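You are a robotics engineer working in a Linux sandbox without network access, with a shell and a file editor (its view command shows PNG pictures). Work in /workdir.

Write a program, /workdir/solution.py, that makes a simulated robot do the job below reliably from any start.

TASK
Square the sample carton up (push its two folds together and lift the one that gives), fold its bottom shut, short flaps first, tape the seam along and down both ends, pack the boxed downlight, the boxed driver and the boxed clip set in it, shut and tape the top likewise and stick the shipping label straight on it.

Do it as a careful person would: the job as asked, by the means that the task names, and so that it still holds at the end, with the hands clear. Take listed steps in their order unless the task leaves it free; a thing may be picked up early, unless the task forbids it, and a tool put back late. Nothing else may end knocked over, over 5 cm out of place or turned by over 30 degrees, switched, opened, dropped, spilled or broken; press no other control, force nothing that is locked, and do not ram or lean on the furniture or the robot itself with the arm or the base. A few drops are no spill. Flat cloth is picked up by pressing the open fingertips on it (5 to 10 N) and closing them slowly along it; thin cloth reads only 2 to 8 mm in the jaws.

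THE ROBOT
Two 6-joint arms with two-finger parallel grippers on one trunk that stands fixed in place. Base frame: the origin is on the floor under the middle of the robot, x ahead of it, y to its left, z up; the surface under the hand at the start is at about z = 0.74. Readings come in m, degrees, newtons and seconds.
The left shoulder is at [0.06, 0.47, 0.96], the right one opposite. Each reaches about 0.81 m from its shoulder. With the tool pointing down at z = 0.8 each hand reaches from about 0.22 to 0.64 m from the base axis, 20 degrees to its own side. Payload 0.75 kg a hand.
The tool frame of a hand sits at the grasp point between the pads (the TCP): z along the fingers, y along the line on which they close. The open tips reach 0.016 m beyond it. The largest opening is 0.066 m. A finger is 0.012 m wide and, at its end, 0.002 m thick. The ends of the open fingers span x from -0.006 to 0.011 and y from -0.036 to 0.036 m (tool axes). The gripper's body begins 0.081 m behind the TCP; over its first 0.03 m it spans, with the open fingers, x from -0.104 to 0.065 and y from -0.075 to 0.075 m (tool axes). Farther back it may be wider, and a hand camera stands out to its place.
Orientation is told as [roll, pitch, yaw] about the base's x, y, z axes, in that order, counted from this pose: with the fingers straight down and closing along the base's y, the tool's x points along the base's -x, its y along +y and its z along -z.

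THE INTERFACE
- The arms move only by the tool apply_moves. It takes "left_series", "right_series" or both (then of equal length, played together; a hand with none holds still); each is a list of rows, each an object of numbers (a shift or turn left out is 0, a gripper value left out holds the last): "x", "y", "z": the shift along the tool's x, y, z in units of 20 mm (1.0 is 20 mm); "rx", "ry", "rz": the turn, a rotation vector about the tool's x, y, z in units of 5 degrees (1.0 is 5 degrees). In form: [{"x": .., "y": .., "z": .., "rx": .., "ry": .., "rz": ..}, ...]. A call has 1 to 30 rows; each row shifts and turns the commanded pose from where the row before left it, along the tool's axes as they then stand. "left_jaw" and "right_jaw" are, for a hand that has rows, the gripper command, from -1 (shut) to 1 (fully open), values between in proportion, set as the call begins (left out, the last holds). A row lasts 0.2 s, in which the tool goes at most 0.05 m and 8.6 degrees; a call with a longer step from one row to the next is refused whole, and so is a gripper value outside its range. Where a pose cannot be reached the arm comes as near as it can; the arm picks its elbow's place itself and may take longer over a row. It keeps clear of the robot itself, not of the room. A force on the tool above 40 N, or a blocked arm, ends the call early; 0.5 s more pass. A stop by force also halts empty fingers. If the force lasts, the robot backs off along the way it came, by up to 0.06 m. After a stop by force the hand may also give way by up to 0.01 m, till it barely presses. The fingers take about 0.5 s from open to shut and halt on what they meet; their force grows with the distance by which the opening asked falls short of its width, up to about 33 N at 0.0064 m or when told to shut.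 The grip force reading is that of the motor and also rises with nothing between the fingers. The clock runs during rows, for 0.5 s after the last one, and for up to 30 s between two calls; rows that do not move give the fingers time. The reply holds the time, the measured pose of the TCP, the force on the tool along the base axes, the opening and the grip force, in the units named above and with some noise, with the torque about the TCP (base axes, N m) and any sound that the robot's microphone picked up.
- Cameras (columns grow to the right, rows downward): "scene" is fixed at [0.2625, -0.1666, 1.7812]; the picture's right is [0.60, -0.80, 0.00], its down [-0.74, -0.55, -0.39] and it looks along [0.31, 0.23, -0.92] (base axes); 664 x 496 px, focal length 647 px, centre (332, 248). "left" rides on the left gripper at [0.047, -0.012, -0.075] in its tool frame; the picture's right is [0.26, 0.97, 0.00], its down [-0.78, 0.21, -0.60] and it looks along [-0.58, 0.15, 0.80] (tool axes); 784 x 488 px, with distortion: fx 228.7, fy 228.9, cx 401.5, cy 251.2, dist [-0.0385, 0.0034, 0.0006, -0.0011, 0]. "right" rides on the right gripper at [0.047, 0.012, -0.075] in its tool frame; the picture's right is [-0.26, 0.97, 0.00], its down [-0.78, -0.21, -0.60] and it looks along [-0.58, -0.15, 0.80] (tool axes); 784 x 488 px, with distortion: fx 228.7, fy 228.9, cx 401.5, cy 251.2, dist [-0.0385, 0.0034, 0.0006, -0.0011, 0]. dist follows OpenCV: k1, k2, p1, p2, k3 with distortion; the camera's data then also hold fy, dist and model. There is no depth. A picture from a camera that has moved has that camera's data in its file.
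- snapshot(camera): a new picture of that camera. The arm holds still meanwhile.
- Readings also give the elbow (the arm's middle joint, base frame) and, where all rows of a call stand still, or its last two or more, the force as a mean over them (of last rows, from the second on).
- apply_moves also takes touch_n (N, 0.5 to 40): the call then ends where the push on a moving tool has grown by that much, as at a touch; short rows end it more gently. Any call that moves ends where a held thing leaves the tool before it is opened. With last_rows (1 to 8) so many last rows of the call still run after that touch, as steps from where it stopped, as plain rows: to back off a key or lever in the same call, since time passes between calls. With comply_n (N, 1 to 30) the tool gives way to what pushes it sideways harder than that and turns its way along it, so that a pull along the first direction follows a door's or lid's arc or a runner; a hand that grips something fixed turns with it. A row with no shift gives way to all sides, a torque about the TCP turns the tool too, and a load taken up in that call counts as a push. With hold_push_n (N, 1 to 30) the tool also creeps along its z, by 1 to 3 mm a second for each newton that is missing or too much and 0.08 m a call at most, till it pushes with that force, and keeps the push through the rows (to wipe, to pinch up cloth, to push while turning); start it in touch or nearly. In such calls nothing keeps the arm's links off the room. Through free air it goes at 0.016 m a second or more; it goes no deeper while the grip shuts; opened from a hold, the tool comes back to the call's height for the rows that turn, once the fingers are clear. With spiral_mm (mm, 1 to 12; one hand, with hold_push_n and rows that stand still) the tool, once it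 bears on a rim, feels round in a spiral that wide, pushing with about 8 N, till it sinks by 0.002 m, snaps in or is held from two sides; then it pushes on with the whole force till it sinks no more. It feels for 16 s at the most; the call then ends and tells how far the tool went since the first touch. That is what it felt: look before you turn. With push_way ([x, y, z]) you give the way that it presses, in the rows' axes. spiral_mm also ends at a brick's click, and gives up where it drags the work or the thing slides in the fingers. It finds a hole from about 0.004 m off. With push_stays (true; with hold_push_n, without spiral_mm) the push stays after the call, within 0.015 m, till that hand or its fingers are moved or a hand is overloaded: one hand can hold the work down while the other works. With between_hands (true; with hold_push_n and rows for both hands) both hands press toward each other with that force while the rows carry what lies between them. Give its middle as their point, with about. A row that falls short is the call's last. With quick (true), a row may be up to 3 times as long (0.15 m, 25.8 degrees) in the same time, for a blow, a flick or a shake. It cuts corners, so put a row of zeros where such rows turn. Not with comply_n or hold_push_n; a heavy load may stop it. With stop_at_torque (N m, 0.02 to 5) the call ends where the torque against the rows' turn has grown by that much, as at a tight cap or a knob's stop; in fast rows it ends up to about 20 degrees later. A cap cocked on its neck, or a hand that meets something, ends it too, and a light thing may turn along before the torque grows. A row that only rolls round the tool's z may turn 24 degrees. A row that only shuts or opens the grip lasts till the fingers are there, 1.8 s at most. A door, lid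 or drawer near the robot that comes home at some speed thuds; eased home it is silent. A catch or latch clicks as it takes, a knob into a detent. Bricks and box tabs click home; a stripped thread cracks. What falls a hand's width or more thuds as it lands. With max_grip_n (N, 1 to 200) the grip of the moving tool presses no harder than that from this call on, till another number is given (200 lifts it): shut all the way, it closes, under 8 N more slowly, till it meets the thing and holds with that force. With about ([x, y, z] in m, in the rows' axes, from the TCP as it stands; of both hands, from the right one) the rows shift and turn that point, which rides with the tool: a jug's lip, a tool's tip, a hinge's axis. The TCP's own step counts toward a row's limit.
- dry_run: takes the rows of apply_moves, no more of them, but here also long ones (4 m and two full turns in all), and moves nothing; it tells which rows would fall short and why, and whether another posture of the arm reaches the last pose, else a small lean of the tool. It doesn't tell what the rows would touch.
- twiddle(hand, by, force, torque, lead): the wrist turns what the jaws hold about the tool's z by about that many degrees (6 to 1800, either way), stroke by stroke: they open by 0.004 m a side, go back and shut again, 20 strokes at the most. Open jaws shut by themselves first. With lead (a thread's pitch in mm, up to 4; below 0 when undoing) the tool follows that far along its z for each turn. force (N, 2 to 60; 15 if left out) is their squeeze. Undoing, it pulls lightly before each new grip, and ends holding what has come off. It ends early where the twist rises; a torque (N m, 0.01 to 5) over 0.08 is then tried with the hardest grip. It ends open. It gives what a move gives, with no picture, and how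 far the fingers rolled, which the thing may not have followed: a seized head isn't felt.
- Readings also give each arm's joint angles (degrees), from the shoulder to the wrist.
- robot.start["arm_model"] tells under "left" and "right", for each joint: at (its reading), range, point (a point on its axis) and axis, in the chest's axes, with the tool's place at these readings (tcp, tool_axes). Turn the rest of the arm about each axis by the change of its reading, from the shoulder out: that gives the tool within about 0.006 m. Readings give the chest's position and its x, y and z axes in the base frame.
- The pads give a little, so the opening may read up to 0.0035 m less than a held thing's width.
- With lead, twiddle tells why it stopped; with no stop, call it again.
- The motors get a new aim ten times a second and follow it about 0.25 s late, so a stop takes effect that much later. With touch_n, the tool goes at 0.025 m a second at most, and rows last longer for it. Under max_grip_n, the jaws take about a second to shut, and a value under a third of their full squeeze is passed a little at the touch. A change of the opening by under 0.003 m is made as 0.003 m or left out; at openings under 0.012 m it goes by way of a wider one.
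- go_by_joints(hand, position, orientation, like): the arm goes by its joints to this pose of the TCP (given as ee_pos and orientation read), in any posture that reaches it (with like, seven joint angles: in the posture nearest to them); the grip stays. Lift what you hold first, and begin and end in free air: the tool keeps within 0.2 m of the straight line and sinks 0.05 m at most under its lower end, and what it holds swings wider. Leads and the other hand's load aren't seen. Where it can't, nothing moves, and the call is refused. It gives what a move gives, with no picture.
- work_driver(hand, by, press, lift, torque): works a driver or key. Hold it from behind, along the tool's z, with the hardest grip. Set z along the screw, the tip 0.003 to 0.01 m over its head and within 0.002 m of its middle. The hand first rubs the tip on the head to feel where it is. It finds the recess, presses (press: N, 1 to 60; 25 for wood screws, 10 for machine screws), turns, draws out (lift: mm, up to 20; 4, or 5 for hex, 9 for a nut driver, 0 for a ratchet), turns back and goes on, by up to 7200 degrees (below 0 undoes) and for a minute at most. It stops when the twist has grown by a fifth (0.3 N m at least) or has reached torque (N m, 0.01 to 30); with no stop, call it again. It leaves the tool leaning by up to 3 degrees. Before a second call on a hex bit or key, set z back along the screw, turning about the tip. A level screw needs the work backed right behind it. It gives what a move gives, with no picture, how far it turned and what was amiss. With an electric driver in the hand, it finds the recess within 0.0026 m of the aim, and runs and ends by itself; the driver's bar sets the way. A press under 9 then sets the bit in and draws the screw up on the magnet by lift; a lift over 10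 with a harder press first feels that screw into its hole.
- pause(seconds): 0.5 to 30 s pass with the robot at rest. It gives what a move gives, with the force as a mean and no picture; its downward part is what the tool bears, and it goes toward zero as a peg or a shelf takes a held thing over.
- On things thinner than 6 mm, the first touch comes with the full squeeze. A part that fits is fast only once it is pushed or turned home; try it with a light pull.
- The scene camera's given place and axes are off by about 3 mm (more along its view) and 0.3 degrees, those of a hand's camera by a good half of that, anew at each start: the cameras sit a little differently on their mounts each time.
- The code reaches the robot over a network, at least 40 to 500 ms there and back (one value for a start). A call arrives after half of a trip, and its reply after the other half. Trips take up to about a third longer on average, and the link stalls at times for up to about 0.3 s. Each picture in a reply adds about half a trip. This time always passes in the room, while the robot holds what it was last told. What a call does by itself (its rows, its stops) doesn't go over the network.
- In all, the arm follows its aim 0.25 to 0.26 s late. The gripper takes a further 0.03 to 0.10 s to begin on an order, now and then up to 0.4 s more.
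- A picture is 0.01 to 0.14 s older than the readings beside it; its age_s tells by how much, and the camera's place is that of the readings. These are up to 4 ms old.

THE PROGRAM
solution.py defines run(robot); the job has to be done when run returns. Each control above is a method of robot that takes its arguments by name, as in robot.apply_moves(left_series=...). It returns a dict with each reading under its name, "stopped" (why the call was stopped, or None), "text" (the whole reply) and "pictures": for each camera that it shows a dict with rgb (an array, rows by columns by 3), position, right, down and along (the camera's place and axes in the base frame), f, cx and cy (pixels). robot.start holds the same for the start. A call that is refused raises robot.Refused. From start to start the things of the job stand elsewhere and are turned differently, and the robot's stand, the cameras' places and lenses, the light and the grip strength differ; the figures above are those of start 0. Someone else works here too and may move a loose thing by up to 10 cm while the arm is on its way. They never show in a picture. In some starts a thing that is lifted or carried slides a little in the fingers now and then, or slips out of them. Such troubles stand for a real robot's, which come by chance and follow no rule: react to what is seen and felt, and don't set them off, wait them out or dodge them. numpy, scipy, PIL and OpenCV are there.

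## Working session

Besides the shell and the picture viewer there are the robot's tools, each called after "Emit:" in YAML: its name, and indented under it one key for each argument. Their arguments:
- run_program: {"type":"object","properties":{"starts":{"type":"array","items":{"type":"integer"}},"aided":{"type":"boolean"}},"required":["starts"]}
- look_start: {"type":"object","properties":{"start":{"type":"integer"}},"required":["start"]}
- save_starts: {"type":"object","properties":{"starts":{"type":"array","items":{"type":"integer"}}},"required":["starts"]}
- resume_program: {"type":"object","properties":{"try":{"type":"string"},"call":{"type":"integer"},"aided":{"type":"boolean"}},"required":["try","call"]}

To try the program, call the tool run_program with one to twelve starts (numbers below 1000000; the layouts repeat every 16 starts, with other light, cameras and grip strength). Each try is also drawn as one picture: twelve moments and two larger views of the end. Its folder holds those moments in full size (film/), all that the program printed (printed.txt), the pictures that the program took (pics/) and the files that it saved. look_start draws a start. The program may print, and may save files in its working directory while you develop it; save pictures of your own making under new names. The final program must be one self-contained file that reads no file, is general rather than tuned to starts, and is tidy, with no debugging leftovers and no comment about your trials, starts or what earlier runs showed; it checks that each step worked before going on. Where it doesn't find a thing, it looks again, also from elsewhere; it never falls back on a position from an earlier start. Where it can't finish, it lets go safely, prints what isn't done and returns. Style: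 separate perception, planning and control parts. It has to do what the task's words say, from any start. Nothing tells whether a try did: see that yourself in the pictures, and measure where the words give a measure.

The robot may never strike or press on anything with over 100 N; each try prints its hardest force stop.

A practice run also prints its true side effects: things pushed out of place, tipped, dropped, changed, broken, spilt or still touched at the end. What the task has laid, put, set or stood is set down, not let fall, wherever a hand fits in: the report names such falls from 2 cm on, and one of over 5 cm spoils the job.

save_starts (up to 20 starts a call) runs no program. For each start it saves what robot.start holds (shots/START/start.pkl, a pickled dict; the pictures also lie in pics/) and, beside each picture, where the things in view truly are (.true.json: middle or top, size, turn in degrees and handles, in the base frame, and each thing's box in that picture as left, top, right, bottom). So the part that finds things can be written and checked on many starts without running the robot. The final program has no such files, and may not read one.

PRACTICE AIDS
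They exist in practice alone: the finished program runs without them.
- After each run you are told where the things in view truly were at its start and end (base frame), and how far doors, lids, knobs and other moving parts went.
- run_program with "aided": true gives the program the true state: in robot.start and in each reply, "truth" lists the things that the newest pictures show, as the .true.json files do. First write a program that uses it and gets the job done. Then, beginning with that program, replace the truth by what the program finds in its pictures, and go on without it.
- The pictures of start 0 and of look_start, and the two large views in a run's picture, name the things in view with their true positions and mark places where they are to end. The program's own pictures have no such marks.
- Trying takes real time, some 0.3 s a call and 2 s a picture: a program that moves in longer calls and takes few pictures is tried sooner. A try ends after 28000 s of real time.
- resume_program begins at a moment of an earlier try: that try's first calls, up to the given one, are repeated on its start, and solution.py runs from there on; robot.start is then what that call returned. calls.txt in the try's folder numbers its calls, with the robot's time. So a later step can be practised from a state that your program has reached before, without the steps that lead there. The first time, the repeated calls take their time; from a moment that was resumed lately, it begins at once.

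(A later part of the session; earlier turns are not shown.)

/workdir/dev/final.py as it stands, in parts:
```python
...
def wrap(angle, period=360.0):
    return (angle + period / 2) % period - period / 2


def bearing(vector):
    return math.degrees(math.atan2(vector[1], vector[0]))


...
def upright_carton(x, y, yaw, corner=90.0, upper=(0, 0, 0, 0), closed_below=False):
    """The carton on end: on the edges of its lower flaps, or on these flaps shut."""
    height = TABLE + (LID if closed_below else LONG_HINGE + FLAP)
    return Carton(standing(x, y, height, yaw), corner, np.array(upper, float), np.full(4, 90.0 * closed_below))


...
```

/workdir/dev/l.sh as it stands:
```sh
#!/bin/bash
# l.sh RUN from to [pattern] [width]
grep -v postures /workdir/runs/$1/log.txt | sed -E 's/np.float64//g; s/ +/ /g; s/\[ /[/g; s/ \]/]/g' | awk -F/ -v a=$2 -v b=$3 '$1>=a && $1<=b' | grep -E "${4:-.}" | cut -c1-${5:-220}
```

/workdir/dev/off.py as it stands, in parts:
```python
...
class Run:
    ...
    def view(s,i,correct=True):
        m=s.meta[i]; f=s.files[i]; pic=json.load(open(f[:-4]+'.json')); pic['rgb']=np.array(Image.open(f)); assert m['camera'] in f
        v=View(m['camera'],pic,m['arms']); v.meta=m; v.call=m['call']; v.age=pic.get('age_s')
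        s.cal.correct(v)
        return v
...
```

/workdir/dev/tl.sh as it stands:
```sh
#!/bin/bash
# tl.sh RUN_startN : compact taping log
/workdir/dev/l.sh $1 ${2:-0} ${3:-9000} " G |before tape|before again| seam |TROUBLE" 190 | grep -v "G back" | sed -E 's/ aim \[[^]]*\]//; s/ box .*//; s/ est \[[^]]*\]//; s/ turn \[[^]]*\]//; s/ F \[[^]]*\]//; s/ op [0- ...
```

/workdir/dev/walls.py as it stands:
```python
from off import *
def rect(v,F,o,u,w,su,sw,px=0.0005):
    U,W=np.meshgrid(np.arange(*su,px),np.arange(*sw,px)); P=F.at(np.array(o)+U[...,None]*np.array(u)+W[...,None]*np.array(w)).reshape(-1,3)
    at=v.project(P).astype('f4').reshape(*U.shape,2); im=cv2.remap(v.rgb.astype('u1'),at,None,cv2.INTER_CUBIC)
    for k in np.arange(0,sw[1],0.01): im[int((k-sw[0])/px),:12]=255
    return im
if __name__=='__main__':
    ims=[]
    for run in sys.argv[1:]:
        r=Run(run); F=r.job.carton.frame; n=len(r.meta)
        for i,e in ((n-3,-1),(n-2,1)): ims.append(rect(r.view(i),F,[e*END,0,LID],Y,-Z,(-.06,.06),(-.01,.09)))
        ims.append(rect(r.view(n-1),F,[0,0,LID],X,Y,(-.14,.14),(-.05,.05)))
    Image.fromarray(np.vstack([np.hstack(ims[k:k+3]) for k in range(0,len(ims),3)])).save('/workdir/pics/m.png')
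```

```bash
cd /workdir; sed -i 's|s/\\\[-?\[0-9\]+ (-?\[0-9\]+ -?\[0-9\]+)\\\]/(\\1)/;|/seam/!s/\\[-?[0-9]+ (-?[0-9]+ -?[0-9]+)\\]/(\\1)/;|; s|s/\\\[100/\[+/g|s/\\[100/[+/g; s/\\[\\+( \\+){22}\\]/top/|' dev/tl.sh; for s in 14; do dev/l.sh 095_start$s 0 9000 " seam " | sed -E 's/ 100/ +/g; s/\[100( \+){22}\]/top/'; done; for s in 15 4 17 21; do echo "== $s"; dev/tl.sh 095_start$s; done; dev/l.sh 095_start14 1000 1300 "in hand|pressed" 100 | cut -d' ' -f3- | tr '\n' '|'
```

```text
438/989 seam [58 + +] top [96 90 97]
556/1206 seam [56 + +] top [99 83 94]
704/1475 seam [58 + +] [100 + 99 + + + + + + + + + + + + + + + + + + + +] [100 88 94]
1132/2351 seam [100 + +] top [96 49 +]
1285/2624 seam [100 + +] top [97 48 +]
1417/2864 seam [100 + +] top [97 + +]
== 15
84/129 TROUBLE Trouble a move was stopped: stopped in row 4 (left hand): the held thing left the tool; the commanded pose is now the measured one make_room:2286 <genexpr>:2286 set_aside:2305|321/707 
 tape| ready (7 -41)| p9 r1 -0.66| seen -10 -41 (-4 -44)| r1 (-4 -46)| r1 (-3 -20)| on top 1 (4 8)| third r3 (4 8)| end r7 (1 9)| ready (-11 -12)| p9 r1 1.00| seen 4 -24 (17 -22)| r2 (16 -16)| r3 (13 -52)|
   SEAM [57 58 +] top [99 99 96]|450/919 
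 again [-1]| ready (3 -42)| p15 r1 -0.88| seen 1 -41 (0 -45)| r1 (-2 -48)| r1 (1 -16)| on top 2 (-1 8)| third r3 (-1 8)| end r7 (-7 9)|
   SEAM [+ + +] top [99 94 98]|824/1644 
 tape| ready (7 -42)| p12 r1 -0.72| seen -4 -42 (-5 -44)| r1 (-8 -47)| r1 (-9 -19)| on top 3 (5 8)| third r3 (8 9)| end r8 (2 9)| ready (-2 -15)| p18 r1 1.10| seen 14 -27 (15 -21)| ready (-3 -14)| p9 r1 0.89| seen -2 -4 (-6 2)| r1 (-5 20)| r1 (-7 9)|
   SEAM [58 60 +] top [+ 47 +]|965/1876 
 again [-1, 1]| ready (5 -42)| p9 r1 -0.83| seen 4 -46 (1 -47)| r1 (1 -47)| r2 (1 -18)| on top 3 (3 9)| third r3 (3 9)| end r7 (1 9)| ready (-3 -16)| p18 r1 1.13| seen 17 -27 (13 -21)| ready (-10 -13)| p9 r0 1.53| seen -8 -18 (-10 -13)| r1 (-13 22)| r1 (-17 10)|
   SEAM [+ + +] top [+ 47 +]|1115/2129 
 again [1]| on top 3 (6 9)| third r3 (6 9)| end r7 (-1 9)| ready (-8 -15)| p21 r0 1.14| seen 34 -21 (34 -15)| ready (1 -12)| p9 r1 1.56| seen 3 -13 (-4 -8)| r2 (0 24)| r2 (12 10)|
   SEAM [+ + +] top [+ 46 +]|1246/2356 
 again [1]|
== 4
326/795 
 tape| ready (5 -40)| p9 r1 -1.09| seen 6 -37 (4 -39)| r2 (2 -45)| r3 (4 -15)| on top 1 (2 8)| third r3 (5 8)| end r7 (1 8)| ready (-9 -16)| p9 r1 1.16| seen -5 -22 (1 -20)| r1 (9 -8)| r2 (9 -41)|
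   SEAM [+ + +] [+ 99 + + + + + + + + + + + + + + + + + + + + +] [93 88 48]|458/1035 
 again [1]| on top 0 (0 8)| third r3 (0 8)| end r7 (2 9)| ready (-12 -18)| p9 r1 1.14| seen -4 -24 (2 -23)| r2 (6 -12)| r3 (4 -46)|
   SEAM [+ + +] top [95 93 85]|832/1853 
 tape| ready (6 -40)| p9 r1 -0.94| seen 0 -40 (4 -40)| r1 (5 -41)| r2 (3 -13)| on top 2 (2 10)| third r3 (3 10)| end r8 (7 2)| ready (-6 -15)| p9 r1 1.19| seen -4 -15 (-1 -11)| r2 (4 11)| r3 (6 10)|
   SEAM [+ + +] top [96 56 97]|965/2094 
 again [1]| on top 2 (-1 8)| third r3 (3 8)| end r7 (2 8)| ready (-5 -16)| p9 r1 1.04| seen 2 -21 (13 -18)| r1 (34 10)| r1 (27 9)|
   SEAM [+ + +] top [98 55 99]|1080/2317 
 again [1]| on top 2 (5 9)| third r3 (5 9)| end r7 (4 8)| ready (-11 -10)| p9 r1 0.99| seen 4 -17 (22 -15)| r2 (30 11)| r2 (28 11)|
   SEAM [+ + +] top [99 55 99]|1199/2545 
 again [1]|
== 17
290/729 
 tape| ready (8 -39)| p9 r2 -0.92| seen 2 -42 (9 -41)| r3 (11 -44)| r4 (12 -14)| on top 2 (4 9)| third r3 (6 8)| end r7 (-5 9)| ready (-15 -19)| p12 r1 1.09| seen -2 -21 (-7 -24)| r2 (-8 -19)| r3 (-8 -56)|
   SEAM [+ + +] top [30 64 83]|421/967 
 again [1]| on top 2 (-1 9)| third r3 (1 8)| end r7 (-1 8)| ready (-34 -33)| p21 r1 1.05| seen -11 -27 (-8 -27)| r1 (-6 -12)| r2 (-8 -48)|
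   SEAM [+ + +] top [29 51 62]|542/1195 
 again [1]| on top 2 (-1 9)| third r3 (2 8)| end r7 (-3 8)| ready (-19 -19)| p9 r1 0.87| seen -2 -28 (0 -29)| r2 (1 -17)| r3 (1 -53)|
   SEAM [+ + +] top [33 44 76]|660/1419 
 again [1]|920/2012 
 tape| ready (9 -39)| p9 r1 -0.85| seen 5 -41 (8 -41)| r2 (6 -43)| r3 (6 -14)| on top 3 (2 8)| third r3 (5 8)| end r8 (0 9)| ready (-8 -15)| p12 r1 1.11| seen -8 -27 (-7 -25)| r2 (-6 -16)| r3 (-5 -52)|
   SEAM [+ + +] top [+ + +]|
== 21
278/716 
 tape| ready (8 -41)| p9 r1 -0.98| seen 4 -39 (4 -39)| r1 (5 -41)| r3 (6 -13)| on top 4 (5 9)| third r3 (3 8)| end r7 (-3 9)| ready (-11 -18)| p9 r2 1.12| seen -5 -16 (-6 -19)| r2 (-5 -11)| r3 (-5 -50)|
   SEAM [+ + +] top [32 51 86]|410/957 
 again [1]| on top 4 (1 9)| third r3 (1 8)| end r7 (2 9)| ready (3 -28)| p21 r0 1.21| seen 28 -8 (21 -7)| ready (-2 -18)| p9 r1 1.46| seen 8 -17 (9 -16)| r2 (8 13)| r2 (11 8)|
   SEAM [+ + +] top [31 51 88]|543/1209 
 again [1]| on top 3 (3 9)| third r3 (3 8)| end r7 (4 8)| ready (-6 -17)| p9 r1 1.09| seen -4 -26 (2 -25)| r2 (8 -12)| r3 (6 -44)|
   SEAM [+ + +] top [22 49 65]|662/1437 
 again [1]|691/1500 TROUBLE OutOfReach the downlight cannot be taken so that it goes into the carton pack:2759 plan_putting_in:2777|700/1500 TROUBLE OutOfReach the downlight cannot be taken so that it goes into the carton pack:2759 plan_putting_in:2777|709/1500 TROUBLE OutOfReach the downlight cannot be taken so that it goes into the carton pack:2759 plan_putting_in:2777|
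[8.1 1.9 -1.3 -4.9 16.4 20.2] 114 238|hand [12.6 0.4 -1. -4.2 16.9 0.8] 125 218|hand [12.8 0.4 -1. -3.9 17.2 0.8] 115 219|hand [13. 1.7 -2.6 -1.8 17.8 -2.4] 131 232|[14. -3.1 1.2 3.6 8.5 -14.7] 122 190|hand [13.9 -3. 1.3 3.5 8.4 -14.7] 127 190|[15.5 -3.2 -1.1 9.2 9.4 -22.] 127 232|hand [16.1 -4.1 1.7 4.2 9. -20.6] 114 196|[15.6 -3. -0.8 9.8 8.9 -21.5] 131 218|hand [17.2 -1.7 3.2 0.6 8.8 -5.3] 126 190|hand [2.6 0.8 -0.4 -6.5 0.8 -0.9] 122 219|hand [1.8 0.4 -1.2 -5.8 1.4 -1.] 116 187|hand [1.6 0.6 -1.2 -4.6 1.1 -0.4] 105 188|hand [3.5 0.5 -0.2 -4.5 0.9 -1.1] 100 249|[4.8 -0.5 -0.7 -1.1 -12.4 -21.4] 128 174|hand [4.4 -0.7 -0.6 -1.2 -12.2 -21.] 124 172|[5.4 -0.4 -0.4 -0.9 -12.4 -22.] 124 178|hand [5.5 -0.3 -0.9 -0.2 -13.2 -19.8] 123 178|[6.5 -0.8 -0.6 0.2 -12.6 -24.4] 126 182|hand [0.6 -0.7 -1.3 2.5 -16.1 -1.6] 120 153|
```

```bash
cd /workdir; for s in 14 15; do dev/l.sh 095_start$s 0 9000 " G (ready|z|run)| seam " 200 | grep -E "true \[-|seam" | sed -E 's/ aim \[[^]]*\]//; s/ box .*//; s/ est \[[^]]*\]//; s/^[0-9]+\/[0-9]+ G//; s/ true//; s/(seam \[[^]]*\]).*/\1/; s/turn \[\S+ \S+ (\S+)\]/t\1/'; done | head -48
```

```text
 ready [-147 11 -39] t0.4 F [-1 -2 -6] tw -0.10 op 20.7
 z -40 pry 12 rips 1 [-147 12 -39] t12.3 F [-3 -1 -7] tw -0.71 op 24.0
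 run -52 rips 2 [-136 6 -47] t14.5 F [-5 -2 -1] tw -0.86 op 24.8
 run -14 rips 2 [-135 6 -19] t15.1 F [-3 0 -8] tw -0.67 op 25.0
438/989 seam [58 100 100]
 ready [-145 4 -40] t-0.2 F [-2 -1 -6] tw -0.01 op 21.7
 z -40 pry 15 rips 1 [-144 4 -39] t14.1 F [-2 1 -8] tw -0.81 op 24.9
 run -57 rips 1 [-136 -9 -54] t15.1 F [-4 -1 -1] tw -0.68 op 25.0
 run -19 rips 1 [-136 -8 -24] t15.7 F [-4 -2 -8] tw -0.61 op 25.0
556/1206 seam [56 100 100]
 ready [-147 2 -43] t0.4 F [-5 -5 -5] tw -0.03 op 21.9
 z -40 pry 18 rips 1 [-147 3 -42] t17.6 F [-3 0 -7] tw -0.80 op 26.4
 ready [-145 -2 -41] t-0.2 F [5 6 -4] tw -0.04 op 21.7
 z -40 pry 21 rips 0 [-144 -3 -40] t19.5 F [1 4 -5] tw -1.01 op 27.8
 ready [-148 -2 -41] t0.8 F [2 1 -4] tw -0.07 op 22.1
 z -40 pry 9 rips 1 [-148 -2 -41] t9.9 F [2 3 -5] tw -0.73 op 24.8
 run -59 rips 2 [-133 -8 -53] t11.8 F [-4 0 -2] tw -0.92 op 26.2
 run -21 rips 2 [-134 -7 -23] t12.8 F [-4 1 -7] tw -0.64 op 26.6
704/1475 seam [58 100 100]
 ready [-145 7 -40] t-0.1 F [-3 -3 -7] tw 0.03 op 21.9
 z -40 pry 9 rips 1 [-144 8 -39] t8.9 F [1 4 -4] tw -0.60 op 23.8
 ready [-147 3 -40] t0.2 F [0 -1 -4] tw -0.04 op 21.7
 z -40 pry 21 rips 0 [-146 2 -39] t19.6 F [1 4 -3] tw -0.97 op 27.3
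 run -54 rips 1 [-134 -8 -47] t17.9 F [-7 -1 -2] tw -0.92 op 27.3
 run -16 rips 2 [-133 -6 -18] t18.2 F [-4 0 -8] tw -0.87 op 27.6
1132/2351 seam [100 100 100]
1285/2624 seam [100 100 100]
1417/2864 seam [100 100 100]
 ready [-144 7 -41] t-0.1 F [-5 -5 -6] tw 0.08 op 21.8
 z -40 pry 9 rips 1 [-144 8 -41] t8.8 F [-2 0 -8] tw -0.66 op 23.0
 run -50 rips 1 [-135 -4 -46] t13.9 F [-5 -1 -2] tw -0.96 op 24.3
 run -12 rips 1 [-136 -3 -20] t15.6 F [-4 1 -8] tw -0.58 op 25.0
449/918 seam [57 58 100]
 ready [-147 3 -42] t0.4 F [-4 -5 -4] tw -0.02 op 21.8
 z -40 pry 15 rips 1 [-147 3 -42] t15. F [-6 -3 -6] tw -0.88 op 25.3
 run -50 rips 1 [-135 -2 -48] t14.8 F [-4 0 -2] tw -0.75 op 25.3
 run -12 rips 1 [-133 1 -16] t14.7 F [-4 -1 -9] tw -0.58 op 25.6
570/1116 seam [100 100 100]
 ready [-145 7 -42] t0.4 F [-4 -4 -7] tw -0.08 op 21.8
 z -40 pry 12 rips 1 [-144 7 -42] t11.9 F [-3 1 -7] tw -0.72 op 24.6
 run -49 rips 1 [-135 -8 -47] t15.4 F [-1 4 -3] tw -0.76 op 25.0
 run -11 rips 1 [-136 -9 -19] t16.6 F [-3 1 -8] tw -0.61 op 25.3
964/1874 seam [58 60 100]
 ready [-145 5 -42] t0.6 F [-3 -3 -5] tw -0.06 op 21.8
 z -40 pry 9 rips 1 [-145 5 -42] t9.1 F [-1 3 -4] tw -0.83 op 23.0
 run -45 rips 1 [-135 1 -47] t13.9 F [-1 3 -2] tw -0.91 op 24.6
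 run -7 rips 2 [-135 1 -18] t15.2 F [-4 -1 -8] tw -0.77 op 25.3
1114/2128 seam [100 100 100]
```

```bash
cd /workdir; cat > dev/seams.py <<'E'
"""seams.py RUN:call,... : rectified walls/top from the views of see_seam"""
from walls import *
def views_at(r,call):
    i=[k for k,m in enumerate(r.meta) if m['call']<=call][-1]; V=[r.view(k) for k in range(i-6,i+1)]
    m=[v.meta for v in V if v.meta['cp'] is not None][-1]; o,R,_=m['cp']; th=m['ang'].get('th',90); c=o+R@np.array([0,-0.085*cos(th),0.00175+0.085*sin(th)])
    C=upright_carton(*c[:2],SEAM+wrap(bearing(R[:,1])-SEAM,180),90,[90]*4,c[2]<0.83)
    return V,C
if __name__=='__main__':
    rows=[]
    for a in sys.argv[1:]:
        run,call=a.split(':'); V,C=views_at(Run(run),int(call)); F=C.frame
        rows.append(np.hstack([np.pad(rect(V[k],F,[e*END,0,LID],Y,-Z,(-.05,.05),(-.01,.075),0.0007),((0,4),(0,4),(0,0))) for k,e in ((3,-1),(4,-1),(1,1),(5,1),(6,1))]))
    Image.fromarray(np.vstack(rows)).save('/workdir/pics/m.png')
E
./py dev/seams.py 095_start17:420 095_start21:409 095_start15:449 095_start15:964 095_start42:440 095_start4:457
```

```text
(no output)
```

View /workdir/pics/m.png

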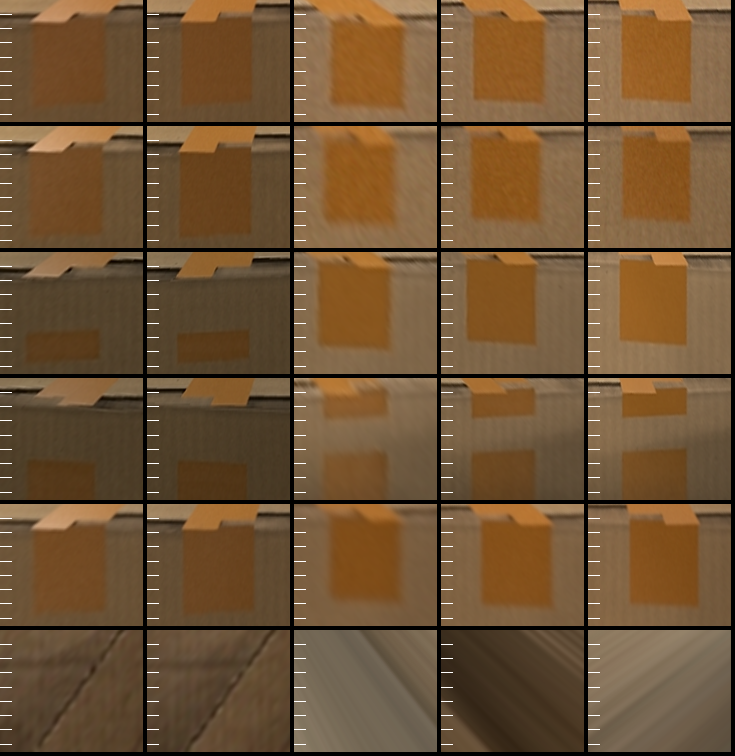

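```bash
cd /workdir; ls; ls dev dev/src; wc -l dev/src/*.py; cat dev/harness.py; cat dev/stub.py
```

```text
dev
pics
py
runs
shots
show_true.py
solution.py
start0
dev:
__pycache__
base.py
boxpnp.py
build.py
cam.py
cmodel.py
dry.py
dry_more.py
dryall.sh
ed.py
exp
final.py
final_090.py
fitcore.py
glog.sh
harness.py
ident.py
ident2.py
ident3.py
kin.py
l.sh
lastpics.py
layouts.json
layouts.py
logs.sh
mont.py
off.py
out.sh
pair.py
pic.py
prog.py
rig0.py
seams.py
search_tape.py
src
src_094
st2.py
st3.py
state
stub.py
t1.py
t_cal.py
t_find.py
t_hang.py
t_sag.py
tl.sh
walls.py

dev/src:
10_geometry.py
20_shapes.py
30_perception.py
40_planning.py
42_plan_room.py
44_plan_carton.py
46_plan_flaps.py
47_plan_tape.py
48_plan_packing.py
49_plan_label.py
50_control.py
60_job.py
   219 dev/src/10_geometry.py
   229 dev/src/20_shapes.py
   617 dev/src/30_perception.py
    71 dev/src/40_planning.py
   189 dev/src/42_plan_room.py
   133 dev/src/44_plan_carton.py
    81 dev/src/46_plan_flaps.py
   100 dev/src/47_plan_tape.py
    68 dev/src/48_plan_packing.py
    72 dev/src/49_plan_label.py
   275 dev/src/50_control.py
   820 dev/src/60_job.py
  2874 total
"""Development harness: logs, truth, and job state at step boundaries (for resume_program)."""
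import sys,os,pickle,glob,time,traceback,builtins
sys.path.insert(0,'/workdir/dev')
import numpy as np, prog, cmodel
from prog import *
np.set_printoptions(suppress=True,linewidth=220,precision=1)
class Robot:
    def __init__(s,robot,dev): s._r,s._d=robot,dev; s.start=robot.start; s.Refused=robot.Refused
    def __getattr__(s,n):
        f=getattr(s._r,n); d=s._d
        def call(**k):
            d.calls+=1
            try: r=f(**k)
            except s.Refused as e: d.log('REFUSED',n,str(e)[:300]); raise
            d.last=r
            if 'time_s' in r: d.time=r['time_s']
            if r.get('truth') and r.get('pictures'): d.merge(r['truth'])
            if r.get('heard'): d.log('HEARD',str(r['heard']).replace('a rip','R')[:160])
            if r.get('stopped'): d.log('STOPPED',r['stopped'][:300])
            odd=[l for l in r['text'].split('\n') if not any(w in l.split(':')[0] for w in ('time_s','ee_pos','orientation','force','torque','opening','joint','elbow','chest','heard','stopped'))]
            if odd and n!='snapshot': d.log('TEXT',n,' | '.join(odd)[:400])
            return r
        return call
class Dev:
    def __init__(s): s.calls=0; s.time=0; s.ang={}; s.known={}; s.cp=None; s.views=[]; s.moves=[]; s.asks=[]; s.gauge=np.zeros(3)
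    def log(s,*a):
        with open('log.txt','a') as f: builtins.print('%d/%.0f'%(s.calls,s.time),*a,file=f)
    def merge(s,truth):
        old=s.known.get('sample carton'); s.known.update({t['name']:t for t in truth}); cp=cmodel.cpose(truth,s.ang); new=s.known.get('sample carton')
        if cp is None and s.cp and old and new is not old: cp=(np.array(new['centre']),turn(Z,new.get('yaw',0)-old.get('yaw',0))@s.cp[1],-1)
        s.cp=cp or s.cp
    def saw(s,rig,view):
        s.views.append(dict(call=s.calls,camera=view.camera,truth=s.last.get('truth'),ang=dict(s.ang),cp=s.cp,arms={h:(a.joints,a.opening) for h,a in rig.arms.items()}))
        view.call=s.calls
        if view.camera in HANDS: a=rig.arms[view.camera]; s.moves.append((a.hand,a.led,a.joints,a.heading,a.planned,norm(a.push)+norm(a.twist)+a.weight,-s.calls,np.r_[a.force,a.torque]))
    def moved(s,rig,arms,settle):
        for a in arms:
            if a.load and abs(a.opening-getattr(a,'was',a.opening))>0.005: s.log('   OPENING',a.hand,a.load,'%.1f -> %.1f'%(a.was*1000,a.opening*1000))
            a.was=a.opening if a.load else 0; a.load or a.__dict__.pop('was')
        for a in arms: s.moves.append((a.hand,a.led,a.joints,a.heading,a.planned,norm(a.push)+norm(a.twist)+a.weight,s.calls,np.r_[a.force,a.torque]))
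    def true_carton(s):
        """middle, axes (length, width, toward top)"""
        o,R,_=s.cp; th=s.ang.get('th',2); return o+R@np.array([0,-0.085*cos(th),0.00175+0.085*sin(th)]),np.column_stack([R[:,1],R[:,2],R[:,0]])
    def carton(s,job,tag):
        c=getattr(job,'carton',None); t=''
        if c is not None: t='est %s yaw %.1f th %.0f up %s'%((c.frame.origin*1000).round().astype(int),c.frame.yaw%180,c.corner,c.upper.round().astype(int))
        if s.cp:
            m,A=s.true_carton(); t+=' | true %s yaw %.1f top %s %s'%((m*1000).round().astype(int),bearing(A[:,0])%180,(A[:,2]*100).round().astype(int),' '.join('%s=%.0f'%kv for kv in sorted(s.ang.items()) if abs(kv[1])>1.5))
        s.log('C',tag,t)
    def peek(s,job,tag,*keys,cam='scene',hands=True):
        """an extra picture, only to log the truth"""
        job.rig.look(cam); s.carton(job,tag) if not keys else s.things(tag,*keys)
        if hands: s.hands(job)
    def hands(s,job,tag=''):
        s.log('   ',tag,*['%s %s miss %s F %s op %.0f q %s |'%(h[0],(a.pose.origin*1000).round().astype(int),(a.aim.offset_to(a.pose)*[1e3,1e3,1e3,1,1,1]).round().astype(int),a.force.round().astype(int),a.opening*1000,a.joints.round().astype(int)) for h,a in job.rig.arms.items() if norm(a.planned-PARKED)>5])
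    def springs(s,a):
        P=Posture(a.hand,a.joints); t=-P.jacobian(P.tcp.origin).T@np.r_[a.force,a.torque]; d=a.led-a.joints-a.springs(a.joints,ZERO,ZERO)
        s.log('   K',a.hand[0],'F',a.force,'tau',t,'dq',d,'K',(t/np.radians(d)).round())
    def gun(s,job,tag,cams=('scene',)):
        """true roller and true in-hand turn against what the program believes, in the carton's frame"""
        for c in cams: job.rig.look(c)
        a=job.right; t=s.known['red tape gun']; G=a.pose@Frame(-ROLLER); c=np.array(t['centre']); d=unit(np.array(t['handles'][0])-c); w=np.degrees(cross(unit(G.axes@[-0.094,-0.017,0]),d))
        R=spin(w)@G.axes; m,A=s.true_carton(); F=standing(*m,job.carton.frame.yaw+wrap(bearing(A[:,0])-job.carton.frame.yaw,180)); E=job.carton.frame
        s.log('G',tag,'true',(1000*(F.local(c+R@ROLLER)-LID*Z)).round().astype(int),'est',(1000*(E.local(a.pose.origin)-LID*Z)).round().astype(int),'aim',(1000*(E.local(a.aim.origin)-LID*Z)).round().astype(int),'turn',w@G.axes,'F',(a.force@E.axes).round().astype(int),'tw %.2f op %.1f'%(a.torque@a.tcp.axes[:,2],a.opening*1000),'box',(m*1000).round().astype(int),'%.0f'%F.yaw,'q',a.joints.round().astype(int))
    def things(s,tag,*keys):
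        s.log('T',tag,*['%s %s yaw %s tilt %s'%(n,(np.array(t.get('centre',t.get('top')))*1000).round().astype(int),t.get('yaw'),t.get('tilt')) for n,t in s.known.items() if any(k in n for k in keys)])
    def guessed(s,job,guesses): s.asks.append((s.calls,list(guesses),job.scene.obstacles()))
    def here(s,job,name): s.mark(job,s.index,name)
    def trouble(s,job):
        e=sys.exc_info()[1]; s.log('TROUBLE',type(e).__name__,str(e)[:200],' '.join('%s:%d'%(f.name,f.lineno) for f in traceback.extract_tb(e.__traceback__)[1:6])); s.hands(job)
    def key(s,r): return np.r_[r['time_s'],r['left_ee_pos'],r['right_ee_pos']]
    def mark(s,job,index,name):
        job.rig.call('pause',seconds=0.5); robot=job.rig.robot; job.rig.robot=None
        pickle.dump((job,index,{k:v for k,v in s.__dict__.items() if k not in('last','views','moves','asks')}),open('/workdir/dev/state/%s.pkl'%'_'.join('%.4f'%v for v in s.key(s.last)),'wb'))
        job.rig.robot=robot; s.log('=== MARK before',name)
    def resume(s,start):
        best=None
        for f in sorted(glob.glob('/workdir/dev/state/*.pkl'),key=os.path.getmtime):
            d=np.abs(np.array([float(v) for v in os.path.basename(f)[:-4].split('_')])-s.key(start)); e=d[0]/1.0+d[1:].max()/0.002
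            if d[0]<5 and (best is None or e<=best[0]+0.02): best=(e,f)
        job,index,d=pickle.load(open(best[1],'rb')); s.__dict__.update(d); s.log('RESUMED %.2f'%best[0]); return job,index
def run(robot,until=None,extra=None,skip=False,tries=3):
    dev=prog.DEV=Dev(); t0=time.time(); wrapped=Robot(robot,dev)
    if robot.start.get('truth'): dev.merge(robot.start['truth'])
    if robot.start['time_s']>0: job,index=dev.resume(robot.start); job.rig.robot=wrapped
    else: job,index=Job(wrapped),0
    first=index
    try:
        while not skip and index<len(job.steps()):
            words,step=job.steps()[index]; dev.index=index
            if until and until in words: break
            job.persist(step,tries=tries); index+=1
            dev.mark(job,index,job.steps()[index][0] if index<len(job.steps()) else 'end')
        if extra: extra(job,dev,lambda name:dev.mark(job,index,name))
    except Exception: dev.log('EXC',traceback.format_exc().splitlines()[-1])
    job.rig.robot=None
    pickle.dump(dict(job=job,views=dev.views,moves=dev.moves,asks=dev.asks),open('dev.pkl','wb'))
    dev.log('END real %.0f s cpu %.0f s'%(time.time()-t0,time.process_time()))
import sys; sys.path.insert(0,'/workdir/dev')
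import harness
def run(robot): harness.run(robot,tries=3)
```

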